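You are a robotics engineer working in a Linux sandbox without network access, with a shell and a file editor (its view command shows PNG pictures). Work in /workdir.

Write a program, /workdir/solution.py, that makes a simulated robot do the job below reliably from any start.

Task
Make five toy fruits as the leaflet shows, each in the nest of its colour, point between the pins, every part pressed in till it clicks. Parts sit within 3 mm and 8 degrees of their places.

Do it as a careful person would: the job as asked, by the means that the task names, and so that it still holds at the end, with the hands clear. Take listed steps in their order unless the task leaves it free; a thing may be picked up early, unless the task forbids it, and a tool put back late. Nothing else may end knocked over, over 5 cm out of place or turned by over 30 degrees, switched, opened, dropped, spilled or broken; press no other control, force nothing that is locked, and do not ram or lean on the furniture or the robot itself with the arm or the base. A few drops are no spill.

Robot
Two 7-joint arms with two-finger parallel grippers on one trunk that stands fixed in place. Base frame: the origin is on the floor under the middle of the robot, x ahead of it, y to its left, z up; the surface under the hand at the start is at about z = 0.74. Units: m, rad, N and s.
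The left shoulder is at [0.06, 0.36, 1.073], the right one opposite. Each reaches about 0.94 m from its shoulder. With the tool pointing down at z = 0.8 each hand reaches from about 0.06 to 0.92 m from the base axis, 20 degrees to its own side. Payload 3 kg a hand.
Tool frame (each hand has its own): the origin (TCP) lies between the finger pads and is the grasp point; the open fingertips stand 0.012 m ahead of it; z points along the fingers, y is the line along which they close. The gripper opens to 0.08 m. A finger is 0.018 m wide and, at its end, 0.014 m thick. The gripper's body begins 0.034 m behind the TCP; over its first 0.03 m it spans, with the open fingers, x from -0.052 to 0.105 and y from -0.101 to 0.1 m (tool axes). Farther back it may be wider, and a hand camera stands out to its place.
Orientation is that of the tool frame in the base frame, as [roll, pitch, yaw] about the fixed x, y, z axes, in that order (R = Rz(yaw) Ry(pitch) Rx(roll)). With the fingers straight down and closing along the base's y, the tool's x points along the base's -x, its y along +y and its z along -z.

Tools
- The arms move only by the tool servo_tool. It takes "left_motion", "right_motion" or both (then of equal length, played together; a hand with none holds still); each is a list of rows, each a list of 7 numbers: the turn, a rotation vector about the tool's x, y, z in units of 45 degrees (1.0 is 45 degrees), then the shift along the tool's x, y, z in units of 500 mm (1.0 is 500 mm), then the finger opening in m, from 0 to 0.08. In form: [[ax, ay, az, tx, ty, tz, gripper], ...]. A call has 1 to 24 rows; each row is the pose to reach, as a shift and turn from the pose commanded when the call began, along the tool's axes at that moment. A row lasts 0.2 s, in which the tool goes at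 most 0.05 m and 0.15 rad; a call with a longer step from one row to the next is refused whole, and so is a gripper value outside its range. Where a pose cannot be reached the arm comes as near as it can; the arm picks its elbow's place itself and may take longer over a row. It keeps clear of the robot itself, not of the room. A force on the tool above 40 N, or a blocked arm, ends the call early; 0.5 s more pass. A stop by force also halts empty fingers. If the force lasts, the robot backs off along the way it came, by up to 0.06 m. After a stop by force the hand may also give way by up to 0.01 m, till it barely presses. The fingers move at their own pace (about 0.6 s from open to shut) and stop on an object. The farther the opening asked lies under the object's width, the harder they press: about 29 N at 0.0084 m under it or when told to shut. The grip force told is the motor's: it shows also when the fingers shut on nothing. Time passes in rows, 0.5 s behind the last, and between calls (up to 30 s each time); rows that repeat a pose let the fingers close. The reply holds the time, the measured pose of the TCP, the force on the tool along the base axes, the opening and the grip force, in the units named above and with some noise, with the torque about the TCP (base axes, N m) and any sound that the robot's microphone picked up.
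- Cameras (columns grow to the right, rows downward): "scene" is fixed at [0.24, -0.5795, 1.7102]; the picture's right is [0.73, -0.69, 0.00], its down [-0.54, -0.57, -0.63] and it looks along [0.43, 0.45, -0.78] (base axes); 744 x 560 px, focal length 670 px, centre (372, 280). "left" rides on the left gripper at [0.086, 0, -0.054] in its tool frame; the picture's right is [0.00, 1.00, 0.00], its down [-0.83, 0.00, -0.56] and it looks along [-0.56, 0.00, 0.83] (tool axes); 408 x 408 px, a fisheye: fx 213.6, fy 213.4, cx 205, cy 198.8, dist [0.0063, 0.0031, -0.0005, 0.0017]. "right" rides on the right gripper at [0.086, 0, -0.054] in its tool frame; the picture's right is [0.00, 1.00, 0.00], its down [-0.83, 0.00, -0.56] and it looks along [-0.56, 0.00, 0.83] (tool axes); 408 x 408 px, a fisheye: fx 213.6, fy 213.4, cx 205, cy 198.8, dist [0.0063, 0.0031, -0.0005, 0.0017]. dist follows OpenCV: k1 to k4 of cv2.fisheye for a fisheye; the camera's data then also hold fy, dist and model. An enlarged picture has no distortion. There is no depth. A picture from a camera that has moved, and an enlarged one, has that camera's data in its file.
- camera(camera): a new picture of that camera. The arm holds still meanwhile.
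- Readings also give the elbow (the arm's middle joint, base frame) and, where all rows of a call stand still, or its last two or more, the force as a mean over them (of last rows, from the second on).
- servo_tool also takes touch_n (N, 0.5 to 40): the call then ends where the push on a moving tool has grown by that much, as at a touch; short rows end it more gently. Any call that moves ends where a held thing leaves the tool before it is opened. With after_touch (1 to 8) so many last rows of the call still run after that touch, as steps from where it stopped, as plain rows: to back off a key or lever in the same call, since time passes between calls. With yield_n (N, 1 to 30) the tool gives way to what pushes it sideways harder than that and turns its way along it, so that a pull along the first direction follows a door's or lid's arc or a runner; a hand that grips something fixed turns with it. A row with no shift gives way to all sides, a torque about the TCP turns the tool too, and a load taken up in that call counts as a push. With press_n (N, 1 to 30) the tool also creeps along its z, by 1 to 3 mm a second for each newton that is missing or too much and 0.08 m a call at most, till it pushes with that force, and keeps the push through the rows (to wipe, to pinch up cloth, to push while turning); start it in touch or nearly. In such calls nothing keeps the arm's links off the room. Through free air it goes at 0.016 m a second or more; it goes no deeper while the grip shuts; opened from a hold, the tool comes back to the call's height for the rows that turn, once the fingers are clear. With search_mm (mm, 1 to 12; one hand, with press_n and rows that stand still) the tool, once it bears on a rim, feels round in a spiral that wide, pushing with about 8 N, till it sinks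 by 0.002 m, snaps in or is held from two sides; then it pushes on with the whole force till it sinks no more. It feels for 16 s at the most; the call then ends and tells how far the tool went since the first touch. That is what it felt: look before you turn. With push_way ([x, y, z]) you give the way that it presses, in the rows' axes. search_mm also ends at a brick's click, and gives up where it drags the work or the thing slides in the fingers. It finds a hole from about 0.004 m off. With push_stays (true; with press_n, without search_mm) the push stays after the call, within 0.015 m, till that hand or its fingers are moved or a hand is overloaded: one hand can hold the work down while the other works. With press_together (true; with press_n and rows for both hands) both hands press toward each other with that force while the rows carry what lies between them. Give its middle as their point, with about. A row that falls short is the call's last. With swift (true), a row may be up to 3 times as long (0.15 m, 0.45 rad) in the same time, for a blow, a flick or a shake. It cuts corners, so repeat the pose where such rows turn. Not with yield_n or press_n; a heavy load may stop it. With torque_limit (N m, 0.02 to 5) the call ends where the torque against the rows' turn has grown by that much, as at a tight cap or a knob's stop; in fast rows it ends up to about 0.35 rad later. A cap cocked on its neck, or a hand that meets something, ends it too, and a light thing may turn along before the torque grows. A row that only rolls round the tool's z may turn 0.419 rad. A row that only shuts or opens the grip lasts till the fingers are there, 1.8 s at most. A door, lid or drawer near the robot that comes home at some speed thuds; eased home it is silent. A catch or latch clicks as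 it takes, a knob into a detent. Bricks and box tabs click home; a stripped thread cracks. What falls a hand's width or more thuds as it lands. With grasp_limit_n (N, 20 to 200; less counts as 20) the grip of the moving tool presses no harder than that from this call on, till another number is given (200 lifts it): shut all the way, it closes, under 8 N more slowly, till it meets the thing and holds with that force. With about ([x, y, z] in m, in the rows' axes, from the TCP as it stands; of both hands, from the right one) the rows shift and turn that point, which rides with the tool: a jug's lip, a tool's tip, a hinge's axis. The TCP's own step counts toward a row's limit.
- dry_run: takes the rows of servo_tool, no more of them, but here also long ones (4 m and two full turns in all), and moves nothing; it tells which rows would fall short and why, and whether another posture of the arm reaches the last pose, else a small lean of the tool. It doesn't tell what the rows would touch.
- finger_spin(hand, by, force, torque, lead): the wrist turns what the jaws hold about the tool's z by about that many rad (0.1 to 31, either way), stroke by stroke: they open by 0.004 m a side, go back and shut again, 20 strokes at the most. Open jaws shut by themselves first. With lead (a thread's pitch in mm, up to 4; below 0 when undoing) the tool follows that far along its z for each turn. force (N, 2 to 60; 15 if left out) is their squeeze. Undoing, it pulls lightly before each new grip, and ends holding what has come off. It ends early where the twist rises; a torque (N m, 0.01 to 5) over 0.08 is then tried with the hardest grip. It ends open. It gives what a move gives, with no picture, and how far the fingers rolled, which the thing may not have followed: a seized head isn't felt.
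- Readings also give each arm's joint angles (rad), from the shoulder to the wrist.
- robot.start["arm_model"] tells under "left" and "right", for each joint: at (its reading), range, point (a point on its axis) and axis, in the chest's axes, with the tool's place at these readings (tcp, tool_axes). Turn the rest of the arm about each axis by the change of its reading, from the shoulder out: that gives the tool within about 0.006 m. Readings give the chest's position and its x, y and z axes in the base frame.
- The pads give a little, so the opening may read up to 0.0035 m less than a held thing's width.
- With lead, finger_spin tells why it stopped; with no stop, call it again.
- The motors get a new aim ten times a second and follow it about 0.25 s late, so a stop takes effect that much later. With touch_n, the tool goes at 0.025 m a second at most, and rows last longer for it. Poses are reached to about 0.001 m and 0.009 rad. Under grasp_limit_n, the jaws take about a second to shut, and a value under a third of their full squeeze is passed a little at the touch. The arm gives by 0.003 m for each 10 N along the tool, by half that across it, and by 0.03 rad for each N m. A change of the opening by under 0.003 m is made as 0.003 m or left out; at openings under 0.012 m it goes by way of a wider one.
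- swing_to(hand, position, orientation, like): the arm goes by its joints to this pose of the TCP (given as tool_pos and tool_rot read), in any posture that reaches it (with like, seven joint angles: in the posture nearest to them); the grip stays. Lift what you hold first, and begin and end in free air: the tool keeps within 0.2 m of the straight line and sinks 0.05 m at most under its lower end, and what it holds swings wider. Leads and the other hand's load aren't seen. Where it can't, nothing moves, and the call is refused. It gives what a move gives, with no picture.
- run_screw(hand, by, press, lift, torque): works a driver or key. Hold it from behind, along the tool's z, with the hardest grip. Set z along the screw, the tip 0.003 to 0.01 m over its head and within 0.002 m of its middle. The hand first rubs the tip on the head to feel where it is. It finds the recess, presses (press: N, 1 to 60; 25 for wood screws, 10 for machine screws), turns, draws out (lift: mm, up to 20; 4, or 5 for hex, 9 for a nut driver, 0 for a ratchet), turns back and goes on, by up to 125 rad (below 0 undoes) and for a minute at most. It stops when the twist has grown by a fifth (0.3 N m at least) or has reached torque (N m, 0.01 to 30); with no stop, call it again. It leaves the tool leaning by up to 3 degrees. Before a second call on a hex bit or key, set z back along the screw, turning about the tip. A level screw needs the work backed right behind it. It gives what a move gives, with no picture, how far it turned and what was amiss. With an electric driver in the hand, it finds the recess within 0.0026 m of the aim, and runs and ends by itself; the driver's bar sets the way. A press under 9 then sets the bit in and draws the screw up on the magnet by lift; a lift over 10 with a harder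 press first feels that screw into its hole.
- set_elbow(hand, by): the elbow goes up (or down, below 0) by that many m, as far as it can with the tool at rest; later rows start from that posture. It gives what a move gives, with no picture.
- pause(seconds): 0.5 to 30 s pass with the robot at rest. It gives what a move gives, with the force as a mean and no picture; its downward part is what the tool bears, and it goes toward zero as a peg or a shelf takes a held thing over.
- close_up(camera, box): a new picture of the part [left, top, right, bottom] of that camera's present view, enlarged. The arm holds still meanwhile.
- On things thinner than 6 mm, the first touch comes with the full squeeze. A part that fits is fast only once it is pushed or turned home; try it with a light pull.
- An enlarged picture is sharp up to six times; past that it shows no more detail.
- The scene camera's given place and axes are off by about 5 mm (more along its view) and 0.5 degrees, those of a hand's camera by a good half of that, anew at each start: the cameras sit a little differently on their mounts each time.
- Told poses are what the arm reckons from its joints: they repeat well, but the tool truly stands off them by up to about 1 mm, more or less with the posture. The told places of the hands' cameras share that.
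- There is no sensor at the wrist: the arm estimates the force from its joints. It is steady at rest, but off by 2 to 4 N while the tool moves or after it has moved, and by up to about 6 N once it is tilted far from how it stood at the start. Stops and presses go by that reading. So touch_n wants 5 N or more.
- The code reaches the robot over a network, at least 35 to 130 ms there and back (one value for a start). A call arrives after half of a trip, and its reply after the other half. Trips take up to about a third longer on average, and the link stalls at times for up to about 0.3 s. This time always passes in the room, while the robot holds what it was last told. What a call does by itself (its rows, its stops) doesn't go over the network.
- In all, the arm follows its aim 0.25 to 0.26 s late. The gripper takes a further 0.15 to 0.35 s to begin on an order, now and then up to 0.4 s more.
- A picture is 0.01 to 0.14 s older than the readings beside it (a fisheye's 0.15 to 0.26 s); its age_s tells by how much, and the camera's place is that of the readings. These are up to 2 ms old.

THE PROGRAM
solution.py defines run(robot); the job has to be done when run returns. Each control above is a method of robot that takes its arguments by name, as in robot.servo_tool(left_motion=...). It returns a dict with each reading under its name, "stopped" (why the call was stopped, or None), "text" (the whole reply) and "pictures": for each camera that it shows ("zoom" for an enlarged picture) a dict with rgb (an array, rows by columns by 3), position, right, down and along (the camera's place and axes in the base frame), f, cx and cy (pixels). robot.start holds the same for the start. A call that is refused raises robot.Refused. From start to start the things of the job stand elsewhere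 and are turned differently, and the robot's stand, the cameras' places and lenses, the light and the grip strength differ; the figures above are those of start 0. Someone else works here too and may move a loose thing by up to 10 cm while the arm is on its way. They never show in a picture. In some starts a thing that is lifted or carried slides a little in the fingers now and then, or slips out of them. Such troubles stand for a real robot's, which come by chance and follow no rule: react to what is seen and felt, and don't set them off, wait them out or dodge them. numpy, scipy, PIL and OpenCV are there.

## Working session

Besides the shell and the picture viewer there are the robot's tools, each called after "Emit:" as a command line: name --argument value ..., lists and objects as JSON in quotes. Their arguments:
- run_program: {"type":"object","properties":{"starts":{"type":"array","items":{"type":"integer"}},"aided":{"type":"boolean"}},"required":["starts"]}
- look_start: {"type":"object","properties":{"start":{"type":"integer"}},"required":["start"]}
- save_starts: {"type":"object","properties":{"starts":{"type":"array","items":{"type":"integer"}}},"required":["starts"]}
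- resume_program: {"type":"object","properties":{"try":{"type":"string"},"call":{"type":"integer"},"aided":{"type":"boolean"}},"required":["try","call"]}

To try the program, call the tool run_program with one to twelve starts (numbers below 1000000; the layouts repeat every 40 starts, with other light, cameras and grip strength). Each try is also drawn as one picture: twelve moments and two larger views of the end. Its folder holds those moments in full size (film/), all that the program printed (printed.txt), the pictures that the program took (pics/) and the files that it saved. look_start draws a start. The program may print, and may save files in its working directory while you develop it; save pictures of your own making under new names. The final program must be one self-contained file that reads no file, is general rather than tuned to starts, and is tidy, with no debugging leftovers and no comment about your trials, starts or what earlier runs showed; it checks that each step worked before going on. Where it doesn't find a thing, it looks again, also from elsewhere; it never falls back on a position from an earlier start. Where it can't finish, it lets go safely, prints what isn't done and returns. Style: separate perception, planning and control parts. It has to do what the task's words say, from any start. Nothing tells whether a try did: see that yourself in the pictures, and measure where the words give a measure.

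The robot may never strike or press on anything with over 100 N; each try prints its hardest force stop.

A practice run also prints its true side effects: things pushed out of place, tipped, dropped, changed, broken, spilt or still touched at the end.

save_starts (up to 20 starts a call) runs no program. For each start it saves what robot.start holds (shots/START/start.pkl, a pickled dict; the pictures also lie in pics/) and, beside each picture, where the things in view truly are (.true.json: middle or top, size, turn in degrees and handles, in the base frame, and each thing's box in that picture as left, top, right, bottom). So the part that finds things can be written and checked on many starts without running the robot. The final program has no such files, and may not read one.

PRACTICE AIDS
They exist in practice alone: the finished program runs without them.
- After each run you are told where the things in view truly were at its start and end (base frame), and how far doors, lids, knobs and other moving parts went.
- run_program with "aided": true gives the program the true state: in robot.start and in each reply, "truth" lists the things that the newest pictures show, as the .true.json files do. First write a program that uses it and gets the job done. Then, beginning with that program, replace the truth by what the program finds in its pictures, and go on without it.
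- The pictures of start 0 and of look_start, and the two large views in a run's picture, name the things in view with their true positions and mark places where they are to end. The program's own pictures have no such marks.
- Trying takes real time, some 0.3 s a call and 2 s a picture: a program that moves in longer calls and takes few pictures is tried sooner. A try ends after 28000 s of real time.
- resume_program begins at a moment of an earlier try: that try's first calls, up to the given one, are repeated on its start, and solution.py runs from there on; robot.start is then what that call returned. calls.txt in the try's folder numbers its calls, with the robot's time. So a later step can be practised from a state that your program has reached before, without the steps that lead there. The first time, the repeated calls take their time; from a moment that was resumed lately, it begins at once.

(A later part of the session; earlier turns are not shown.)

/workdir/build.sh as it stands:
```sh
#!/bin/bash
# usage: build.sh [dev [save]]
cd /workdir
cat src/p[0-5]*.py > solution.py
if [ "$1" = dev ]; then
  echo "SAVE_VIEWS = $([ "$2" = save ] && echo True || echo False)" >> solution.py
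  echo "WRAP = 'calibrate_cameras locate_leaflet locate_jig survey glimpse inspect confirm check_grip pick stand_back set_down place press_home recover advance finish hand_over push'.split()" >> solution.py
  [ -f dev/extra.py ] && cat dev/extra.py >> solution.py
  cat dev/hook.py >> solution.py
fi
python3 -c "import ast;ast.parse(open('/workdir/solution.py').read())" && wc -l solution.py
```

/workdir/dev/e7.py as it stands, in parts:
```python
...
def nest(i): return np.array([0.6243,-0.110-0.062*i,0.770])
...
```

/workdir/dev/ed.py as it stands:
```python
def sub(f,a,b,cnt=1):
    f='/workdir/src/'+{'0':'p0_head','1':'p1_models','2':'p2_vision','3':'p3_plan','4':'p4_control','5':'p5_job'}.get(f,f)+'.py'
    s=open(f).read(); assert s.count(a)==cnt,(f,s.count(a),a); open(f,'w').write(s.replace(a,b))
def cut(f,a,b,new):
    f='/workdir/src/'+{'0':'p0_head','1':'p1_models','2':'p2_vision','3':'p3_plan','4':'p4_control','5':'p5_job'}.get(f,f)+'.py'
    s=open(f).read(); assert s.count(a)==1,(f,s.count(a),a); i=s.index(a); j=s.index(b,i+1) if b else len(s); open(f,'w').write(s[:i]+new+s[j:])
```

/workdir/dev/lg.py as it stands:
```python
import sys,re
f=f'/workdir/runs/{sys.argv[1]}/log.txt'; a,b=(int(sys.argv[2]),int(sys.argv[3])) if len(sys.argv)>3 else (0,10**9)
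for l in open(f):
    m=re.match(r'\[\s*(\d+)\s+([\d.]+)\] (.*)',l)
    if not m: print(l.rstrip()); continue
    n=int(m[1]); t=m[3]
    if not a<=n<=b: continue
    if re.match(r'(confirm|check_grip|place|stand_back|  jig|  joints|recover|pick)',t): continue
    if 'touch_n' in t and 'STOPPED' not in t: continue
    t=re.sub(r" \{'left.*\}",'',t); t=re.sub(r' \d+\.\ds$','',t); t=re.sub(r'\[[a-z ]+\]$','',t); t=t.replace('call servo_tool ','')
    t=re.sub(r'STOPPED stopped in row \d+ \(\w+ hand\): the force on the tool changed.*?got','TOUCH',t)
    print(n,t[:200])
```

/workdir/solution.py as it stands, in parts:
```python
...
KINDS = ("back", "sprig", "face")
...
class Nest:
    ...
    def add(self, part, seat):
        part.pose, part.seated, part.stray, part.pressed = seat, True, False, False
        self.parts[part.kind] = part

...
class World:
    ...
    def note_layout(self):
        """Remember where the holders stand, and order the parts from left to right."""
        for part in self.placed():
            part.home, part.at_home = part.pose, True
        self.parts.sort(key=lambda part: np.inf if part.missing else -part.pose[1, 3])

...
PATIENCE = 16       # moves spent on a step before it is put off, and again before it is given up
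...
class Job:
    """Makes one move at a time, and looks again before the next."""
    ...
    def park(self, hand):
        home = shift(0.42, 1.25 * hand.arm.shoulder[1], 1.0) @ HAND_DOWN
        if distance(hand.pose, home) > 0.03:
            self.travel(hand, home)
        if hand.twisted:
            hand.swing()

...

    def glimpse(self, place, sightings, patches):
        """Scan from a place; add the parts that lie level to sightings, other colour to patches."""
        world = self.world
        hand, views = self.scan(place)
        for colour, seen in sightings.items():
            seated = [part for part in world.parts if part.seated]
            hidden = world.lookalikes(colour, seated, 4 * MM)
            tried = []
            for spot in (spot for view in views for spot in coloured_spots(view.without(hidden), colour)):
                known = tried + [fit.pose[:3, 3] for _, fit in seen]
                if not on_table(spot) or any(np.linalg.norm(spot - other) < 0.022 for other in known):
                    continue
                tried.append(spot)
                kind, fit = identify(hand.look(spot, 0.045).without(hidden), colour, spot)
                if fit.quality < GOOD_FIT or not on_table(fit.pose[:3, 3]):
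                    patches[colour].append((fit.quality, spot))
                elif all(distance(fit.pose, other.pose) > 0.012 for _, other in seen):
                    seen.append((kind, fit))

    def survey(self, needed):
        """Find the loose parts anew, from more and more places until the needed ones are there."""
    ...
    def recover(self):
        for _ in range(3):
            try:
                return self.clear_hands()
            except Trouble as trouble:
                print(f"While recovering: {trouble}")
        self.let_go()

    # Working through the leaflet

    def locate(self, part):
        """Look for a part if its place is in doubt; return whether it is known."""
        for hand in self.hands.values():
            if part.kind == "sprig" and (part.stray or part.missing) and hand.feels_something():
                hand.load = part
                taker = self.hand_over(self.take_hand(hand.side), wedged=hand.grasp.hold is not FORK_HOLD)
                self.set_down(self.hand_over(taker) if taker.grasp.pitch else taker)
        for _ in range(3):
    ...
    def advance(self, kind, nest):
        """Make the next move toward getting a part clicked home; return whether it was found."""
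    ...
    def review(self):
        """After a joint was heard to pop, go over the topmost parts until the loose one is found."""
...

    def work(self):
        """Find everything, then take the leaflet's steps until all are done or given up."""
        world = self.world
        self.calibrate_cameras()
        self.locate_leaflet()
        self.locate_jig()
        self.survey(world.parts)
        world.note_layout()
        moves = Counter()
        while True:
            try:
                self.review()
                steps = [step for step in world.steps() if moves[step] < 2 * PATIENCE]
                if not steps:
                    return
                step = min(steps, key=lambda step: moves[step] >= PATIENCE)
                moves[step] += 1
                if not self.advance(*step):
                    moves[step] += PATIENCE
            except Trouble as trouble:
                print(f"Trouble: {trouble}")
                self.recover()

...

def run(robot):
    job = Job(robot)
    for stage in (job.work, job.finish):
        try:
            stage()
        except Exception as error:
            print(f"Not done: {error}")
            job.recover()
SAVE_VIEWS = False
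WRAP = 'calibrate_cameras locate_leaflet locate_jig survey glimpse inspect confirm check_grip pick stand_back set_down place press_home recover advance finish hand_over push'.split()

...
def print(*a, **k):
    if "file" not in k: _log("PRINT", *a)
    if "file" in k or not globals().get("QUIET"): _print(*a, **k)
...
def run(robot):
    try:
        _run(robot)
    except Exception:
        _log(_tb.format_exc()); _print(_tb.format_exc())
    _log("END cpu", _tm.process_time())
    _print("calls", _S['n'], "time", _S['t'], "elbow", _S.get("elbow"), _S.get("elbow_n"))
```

View /workdir/runs/083_start160/film.png

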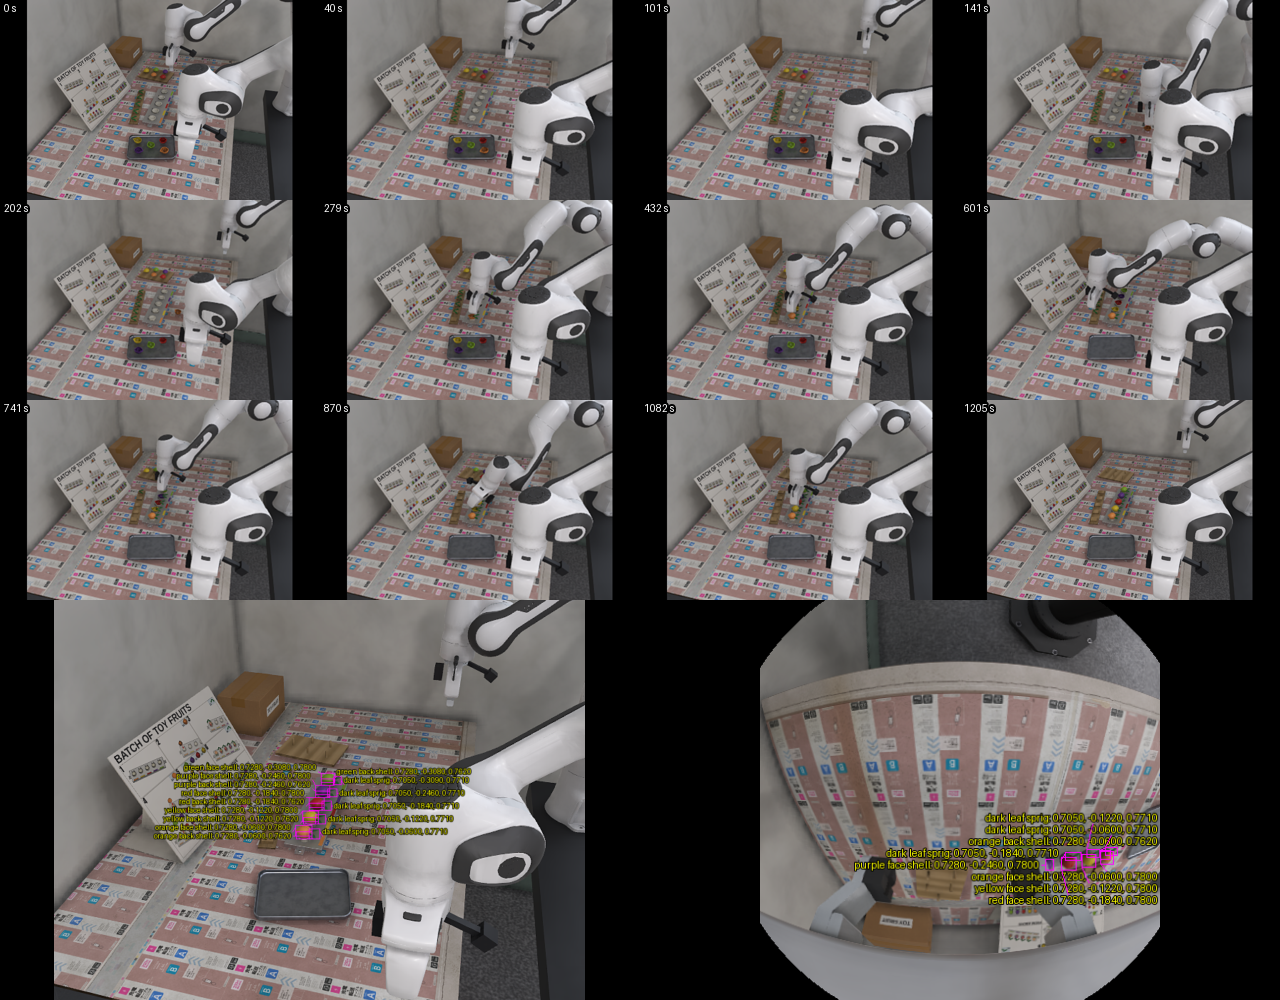

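```bash
cd /workdir; grep -h -E "Not done|Traceback|Error" runs/0[4-8]*_start*/log.txt 2>/dev/null | sed -E 's/^\[[ 0-9.]*\] //' | cut -c1-110 | sort | uniq -c | sort -rn | head -30; echo; grep -h "PRINT Trouble\|While recov" runs/0{66,67,80,81,82,83}_start*/log.txt | sed -E 's/^\[[ 0-9.]*\] PRINT //; s/(orange|yellow|red|purple|green) //; s/(left|right) //g; s/row [0-9]+/row/' | cut -c1-100 | sort | uniq -c | sort -rn; sed -n 317,382p src/p3_plan.py
```

```text
     12 PRINT Not done: orange sprig, orange face, yellow back, yellow sprig, yellow face, red back, red sprig, red fa
     10 PRINT Not done: orange face, yellow face, red face, purple face, green face
      6 Traceback (most recent call last):
      4 PRINT Not done: orange face, yellow face, red face, purple face, green sprig, green face
      3 PRINT Not done: yellow face, red face, purple face, green face
      3 PRINT Not done: orange back, orange sprig, orange face, yellow sprig, yellow face, red back, red sprig, red fa
      2 PRINT Not done: yellow sprig, yellow face
      2 PRINT Not done: orange face, yellow face, red sprig, red face, purple face, green face
      1 ValueError: min() iterable argument is empty
      1 ValueError: matmul: Input operand 0 does not have enough dimensions (has 0, gufunc core with signature (n?,k),
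      1 PRINT Not done: yellow sprig, yellow face, red sprig, red face, purple sprig, purple face, green sprig, green 
      1 PRINT Not done: yellow sprig, yellow face, red sprig, red face, purple sprig, purple face
      1 PRINT Not done: yellow back, yellow sprig, yellow face, red face
      1 PRINT Not done: the right camera does not show the finger pads
      1 PRINT Not done: the right arm fell short
      1 PRINT Not done: red sprig, red face
      1 PRINT Not done: purple sprig, purple face
      1 PRINT Not done: orange sprig, orange face, yellow sprig, yellow face, red sprig, red face, purple face, green 
      1 PRINT Not done: orange sprig, orange face, yellow sprig, yellow face, red sprig, red face, green sprig, green 
      1 PRINT Not done: orange sprig, orange face, yellow sprig, yellow face, red face, purple sprig, purple face, gre
      1 PRINT Not done: orange sprig, orange face, yellow face, red sprig, red face, purple sprig, purple face, green 
      1 PRINT Not done: orange sprig, orange face, purple sprig, purple face
      1 PRINT Not done: orange face, yellow sprig, yellow face, red sprig, red face, purple face, green face
      1 PRINT Not done: orange face, yellow sprig, yellow face, red face, purple face, green sprig, green face
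      1 PRINT Not done: orange face, yellow face, red sprig, red face, purple sprig, purple face, green sprig, green f
      1 PRINT Not done: orange face, yellow face, red sprig, red face, purple sprig, purple face, green face
      1 PRINT Not done: orange face, yellow face, red face, purple sprig, purple face, green sprig, green face
      1 PRINT Not done: orange face
      1 PRINT Not done: green sprig, green face

     21 Trouble: the fingers met something beside the sprig
     19 Trouble: neither hand can take the sprig
     10 Trouble: the fingers missed the sprig
     10 Trouble: the back shell slipped out of the fingers
      5 Trouble: the face shell has shifted in the fingers
      4 Trouble: the arm stopped in row (hand): the held thing the tool; the commanded pose is now the measu
      3 Trouble: the sprig has shifted in the fingers
      3 Trouble: the face shell slipped out of the fingers
      2 Trouble: the fingers missed the back shell
      2 Trouble: the back shell has shifted in the fingers
      1 Trouble: the sprig slipped out of the fingers
      1 Trouble: the fingers met something beside the face shell
      1 Trouble: swing_to was refused: it found no way there; nothing moved
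        apart = min((np.linalg.norm(a - b) for a, b in itertools.combinations(sights, 2)), default=-1)
        if min(apart, 0.7) - sum(costs) > best[0]:
            best = (min(apart, 0.7) - sum(costs), sorted(tools, key=arm.yaw))
    return best


def route(arm, start, end, opening, obstacles):
    """Corners of a way over the things on the table, drawn back from whatever is in the way."""
    if distance(start, end) < 0.02 and angle(start, end) < 15:
        return [end]
    best = (-np.inf, None)
    for back, extra in sorted(itertools.product((0, 0.05, 0.1, 0.2), (0, 0.03, 0.07)), key=sum):
        over = [shift(z=max(0, TRAVEL_Z + extra - pose[2, 3])) @ pose for pose in (start, end)]
        corners = [start, over[0], shift(-back) @ over[0], shift(-back) @ over[1], over[1], end]
        corners = [b for a, b in zip(corners, corners[1:]) if not np.allclose(a, b)]
        poses = [pose for a, b in zip([start] + corners, corners) for pose in arm.between(a, b)
                 if min(distance(pose, start), distance(pose, end)) > 0.015
                 or min(angle(pose, start), angle(pose, end)) > 10]
        gap = min((min(clearance(pose, opening, obstacles), 3 * arm.reserve(pose) + 0.01)
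                   for pose in poses), default=1)
        if gap > 0.012:
            return corners
        best = max(best, (gap, corners), key=lambda entry: entry[0])
    return best[1]


@dataclass(frozen=True, eq=False)
class Hold:
    """A way to grip a part: across its width, the pads bearing on a line through a point."""
    point: np.ndarray               # a pose whose y axis is that line
    depth: float                    # where the line lies along the fingers, from the TCP
    width: float
    azimuths: tuple = (0,)          # turns about the part's z at which the pads still fit
    corner: float = 0.0             # how far the line lies off the pads' middle, toward their leading corners
    pitches: tuple = tuple(range(-180, 180, 5))     # turns of the fingers about the line


def point_hold(azimuth):
    """A hold between the point of a shell and its round side."""
    x, y, _ = transform(turn("z", -azimuth), np.array([23.2 * MM, 0, 0]))
    width = SHELL_RADIUS + abs(y)
    return Hold(shift(x / 2, y - np.sign(y) * width / 2), 6.5 * MM, width, (azimuth,))


SHELL_AZIMUTHS = (0, -12, 12, -22, 22, -42, 42)
DEEP_HOLD = Hold(shift(), 6.5 * MM, 2 * SHELL_RADIUS, SHELL_AZIMUTHS)
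TIP_HOLD = Hold(shift(z=MM), 10 * MM, 2 * SHELL_RADIUS, SHELL_AZIMUTHS)
LEAF_HOLD = Hold(shift(-10 * MM, 0, 0.5 * MM), PAD_MIDDLE, 39.7 * MM)
EDGE_HOLD = Hold(shift(-8 * MM, 0, 0.9 * MM), PAD_MIDDLE, 39 * MM, corner=8.5 * MM)
# The corner of a slanting finger fits into the bend of the stalk, even of a sprig that lies upside down.
STALK_HOLD = Hold(shift(9.3 * MM) @ turn("z", 90), 8.5 * MM, 6.6 * MM, corner=7 * MM,
                  pitches=tuple(side * pitch for side in (-1, 1) for slant in range(20, 50, 5)
                                for pitch in (slant, 180 - slant)))
# In the air, one finger passes between the leaves.
FORK_HOLD = Hold(shift(0, 2 * MM), PAD_MIDDLE, 22 * MM, (-90,))
# Holds that only serve to fetch a part out of a tight spot.
POINT_HOLDS = [point_hold(azimuth) for azimuth in (-66, 66, 90)]
FLAT_HOLD = Hold(shift(7 * MM) @ turn("x", 90), 6 * MM, 6.6 * MM)
SINGLE_LEAF_HOLDS = [Hold(shift(-15.8 * MM, side * 7.4 * MM, 1.2 * MM), PAD_MIDDLE, 11 * MM, (-36.5 * side,))
                     for side in (-1, 1)]
# Holds in which a part can be laid on its seat.
SEATING_HOLDS = {"back": [DEEP_HOLD], "sprig": [LEAF_HOLD, EDGE_HOLD], "face": [TIP_HOLD]}
# The giver's hold and azimuth, and the taker's, whose fingers pass each other in a handover.
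HANDOVERS = {(DEEP_HOLD, 42): (DEEP_HOLD, -42), (DEEP_HOLD, -42): (DEEP_HOLD, 42),
             (LEAF_HOLD, 0): (FORK_HOLD, -90), (FORK_HOLD, -90): (LEAF_HOLD, 0),
             (STALK_HOLD, 0): (LEAF_HOLD, 0)}
```

```bash
cd /workdir; grep -c "beside the sprig\|neither hand" runs/0{66,67,80,81,82,83}_start*/log.txt | grep -v ":0"; grep -l "Not done" runs/0[6-8]*_start*/log.txt | tr '\n' ' '; echo; grep -l "Traceback" runs/0[4-8]*_start*/log.txt | tr '\n' ' '; for r in 068 069 070 071 072 073 074 075 076 077 078; do echo $r $(ls -d runs/${r}_* | sed 's/.*start//' | tr '\n' ' '); done
```

```text
runs/067_start133/log.txt:28
runs/067_start138/log.txt:12
runs/060_start80/log.txt runs/060_start86/log.txt runs/060_start89/log.txt runs/061_start80/log.txt runs/064_start80/log.txt runs/065_start80/log.txt runs/067_start133/log.txt runs/068_start240/log.txt runs/068_start241/log.txt runs/068_start242/log.txt runs/068_start243/log.txt runs/068_start244/log.txt runs/068_start245/log.txt runs/068_start246/log.txt runs/068_start247/log.txt runs/068_start248/log.txt runs/068_start249/log.txt runs/068_start250/log.txt runs/068_start251/log.txt runs/069_start252/log.txt runs/069_start253/log.txt runs/069_start254/log.txt runs/069_start255/log.txt runs/069_start256/log.txt runs/069_start257/log.txt runs/069_start258/log.txt runs/069_start259/log.txt runs/069_start280/log.txt runs/069_start281/log.txt runs/069_start282/log.txt runs/069_start283/log.txt runs/073_start252/log.txt runs/073_start253/log.txt runs/073_start254/log.txt runs/073_start255/log.txt runs/073_start256/log.txt runs/073_start257/log.txt runs/075_start284/log.txt runs/075_start285/log.txt runs/075_start286/log.txt runs/075_start287/log.txt runs/075_start288/log.txt runs/075_start289/log.txt runs/079_start207/log.txt runs/082_start160/log.txt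 
runs/050_start51/log.txt runs/062_start80/log.txt runs/063_start80/log.txt runs/070_start280/log.txt runs/074_start257/log.txt 068 240 241 242 243 244 245 246 247 248 249 250 251
069 252 253 254 255 256 257 258 259 280 281 282 283
070 280
071 241
072 241
073 252 253 254 255 256 257
074 257
075 284 285 286 287 288 289
076 135
077 47
078 47
```

```bash
cd /workdir; cat > dev/e19.py <<'EOF'
from ed import *
cut('5','''    def work(self):
''','''def run(robot):''','''    def prepare(self):
        """Calibrate the cameras and find everything; return whether that worked within a few tries."""
        stages = [self.calibrate_cameras, self.locate_leaflet, self.locate_jig, self.locate_parts]
        for _ in range(4):
            with self.recovering():
                while stages:
                    stages[0]()
                    stages.pop(0)
        return not stages

    def work(self):
        """Take the leaflet's steps until all are done or given up."""
        moves = Counter()
        while True:
            with self.recovering():
                self.review()
                steps = [step for step in self.world.steps() if moves[step] < 2 * PATIENCE]
                if not steps:
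                    return
                step = min(steps, key=lambda step: moves[step] >= PATIENCE)
                moves[step] += 1
                if not self.advance(*step):
                    moves[step] += PATIENCE

    def finish(self):
        """Tell what is left undone, and take the hands away."""
        undone = [f"{nest.colour} {kind}" for nest in self.world.nests for kind in KINDS
                  if kind not in nest.parts]
        if not self.world.nests:
            print("Not done: no fruit was begun.")
        else:
            print("Not done: " + ", ".join(undone) if undone else "All five fruits are made.")
        for hand in self.hands.values():
            with self.recovering():
                self.park(hand)


''')
cut('5','''def run(robot):''',None,'''def run(robot):
    job = Job(robot)
    try:
        if job.prepare():
            job.work()
    except Exception as error:
        print(f"Giving up: {error!r}")
        job.recover()
    job.finish()
''')
sub('5','''    def glimpse(self, place''','''    def locate_parts(self):
        self.survey(self.world.parts)
        self.world.note_layout()

    def glimpse(self, place''')
sub('5','''    # Working through the leaflet
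''','''    @contextlib.contextmanager
    def recovering(self):
        """Trouble, or a picture that cannot be evaluated, ends only the block; the hands are then cleared."""
        try:
            yield
        except (Trouble, ValueError, cv2.error) as trouble:
            print(f"Trouble: {trouble}")
            self.recover()

    # Working through the leaflet
''')
EOF
cd dev && python3 e19.py; cd ..; ./build.sh; awk 'length>110{print FILENAME": "FNR}' solution.py; python3 -m pyflakes solution.py 2>&1 | head; python3 - <<'EOF'
import ast,re
s=open('/workdir/solution.py').read(); t=ast.parse(s)
names=set()
for n in ast.walk(t):
    if isinstance(n,(ast.FunctionDef,ast.ClassDef)): names.add(n.name)
for n in t.body:
    if isinstance(n,ast.Assign):
        for x in ast.walk(n.targets[0]):
            if isinstance(x,ast.Name): names.add(x.id)
    if isinstance(n,(ast.Import,ast.ImportFrom)):
        for a in n.names: names.add((a.asname or a.name).split('.')[0])
print([n for n in names if len(re.findall(r'\b'+n+r'\b',s))<2])
EOF
python3 dev/lg.py 067_start133 | grep -n "PLAN sprig\|PRINT" | cut -c1-170 | sed -n '1,22p'
```

```text
1988 solution.py
python3.13: No module named pyflakes
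['__str__', 'run']
44:103 PLAN sprig at (845.9,-81.2,758.3) h1.4 l5.9: right LEAF_HOLD az0 p-10  -> seat cost 54
147:375 PLAN sprig at (843.8,-141.7,757.8) h-9.5 l6.0: right LEAF_HOLD az0 p-15  -> seat cost 37
152:390 PLAN sprig at (846.9,-134.0,756.8) h7.9 l27.5: right EXTRA az-36.5 p10  -> table cost 122
156:398 PRINT Trouble: the fingers met something beside the sprig
159:400 PLAN sprig at (846.8,-134.3,756.7) h8.2 l27.1: right EXTRA az-36.5 p10 F -> table cost 140
163:410 PRINT Trouble: the fingers met something beside the sprig
166:412 PLAN sprig at (847.4,-133.6,756.3) h8.7 l26.9: right EXTRA az-36.5 p0  -> table cost 177
170:423 PRINT Trouble: the fingers met something beside the sprig
173:425 PLAN sprig at (847.5,-133.1,757.2) h8.7 l26.4: right EXTRA az36.5 p-10  -> table cost 172
179:441 PLAN sprig at (848.7,-131.3,756.7) h9.1 l25.8: right EXTRA az36.5 p5  -> table cost 185
184:450 PRINT Trouble: the fingers met something beside the sprig
187:452 PLAN sprig at (847.7,-131.6,757.6) h8.5 l26.2: right EXTRA az36.5 p-5  -> table cost 194
192:461 PRINT Trouble: the fingers met something beside the sprig
195:463 PLAN sprig at (851.2,-130.4,756.2) h9.6 l23.8: right EXTRA az36.5 p-15  -> table cost 216
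199:471 PRINT Trouble: the fingers met something beside the sprig
202:473 PLAN sprig at (853.3,-129.6,756.1) h9.8 l23.8: right EXTRA az-36.5 p0 F -> table cost 219
206:483 PRINT Trouble: the fingers met something beside the sprig
209:485 PLAN sprig at (856.6,-129.9,756.9) h10.4 l24.7: right EXTRA az-36.5 p-10 F -> table cost 252
213:493 PRINT Trouble: the fingers met something beside the sprig
216:495 PLAN sprig at (856.5,-129.4,757.3) h10.5 l25.1: right EXTRA az36.5 p-5  -> table cost 256
220:505 PRINT Trouble: the fingers met something beside the sprig
223:507 PLAN sprig at (857.7,-129.3,755.9) h10.3 l22.7: right EXTRA az36.5 p-25  -> table cost 295
```

```bash
cd /workdir; ./build.sh dev
```

```text
2129 solution.py
```

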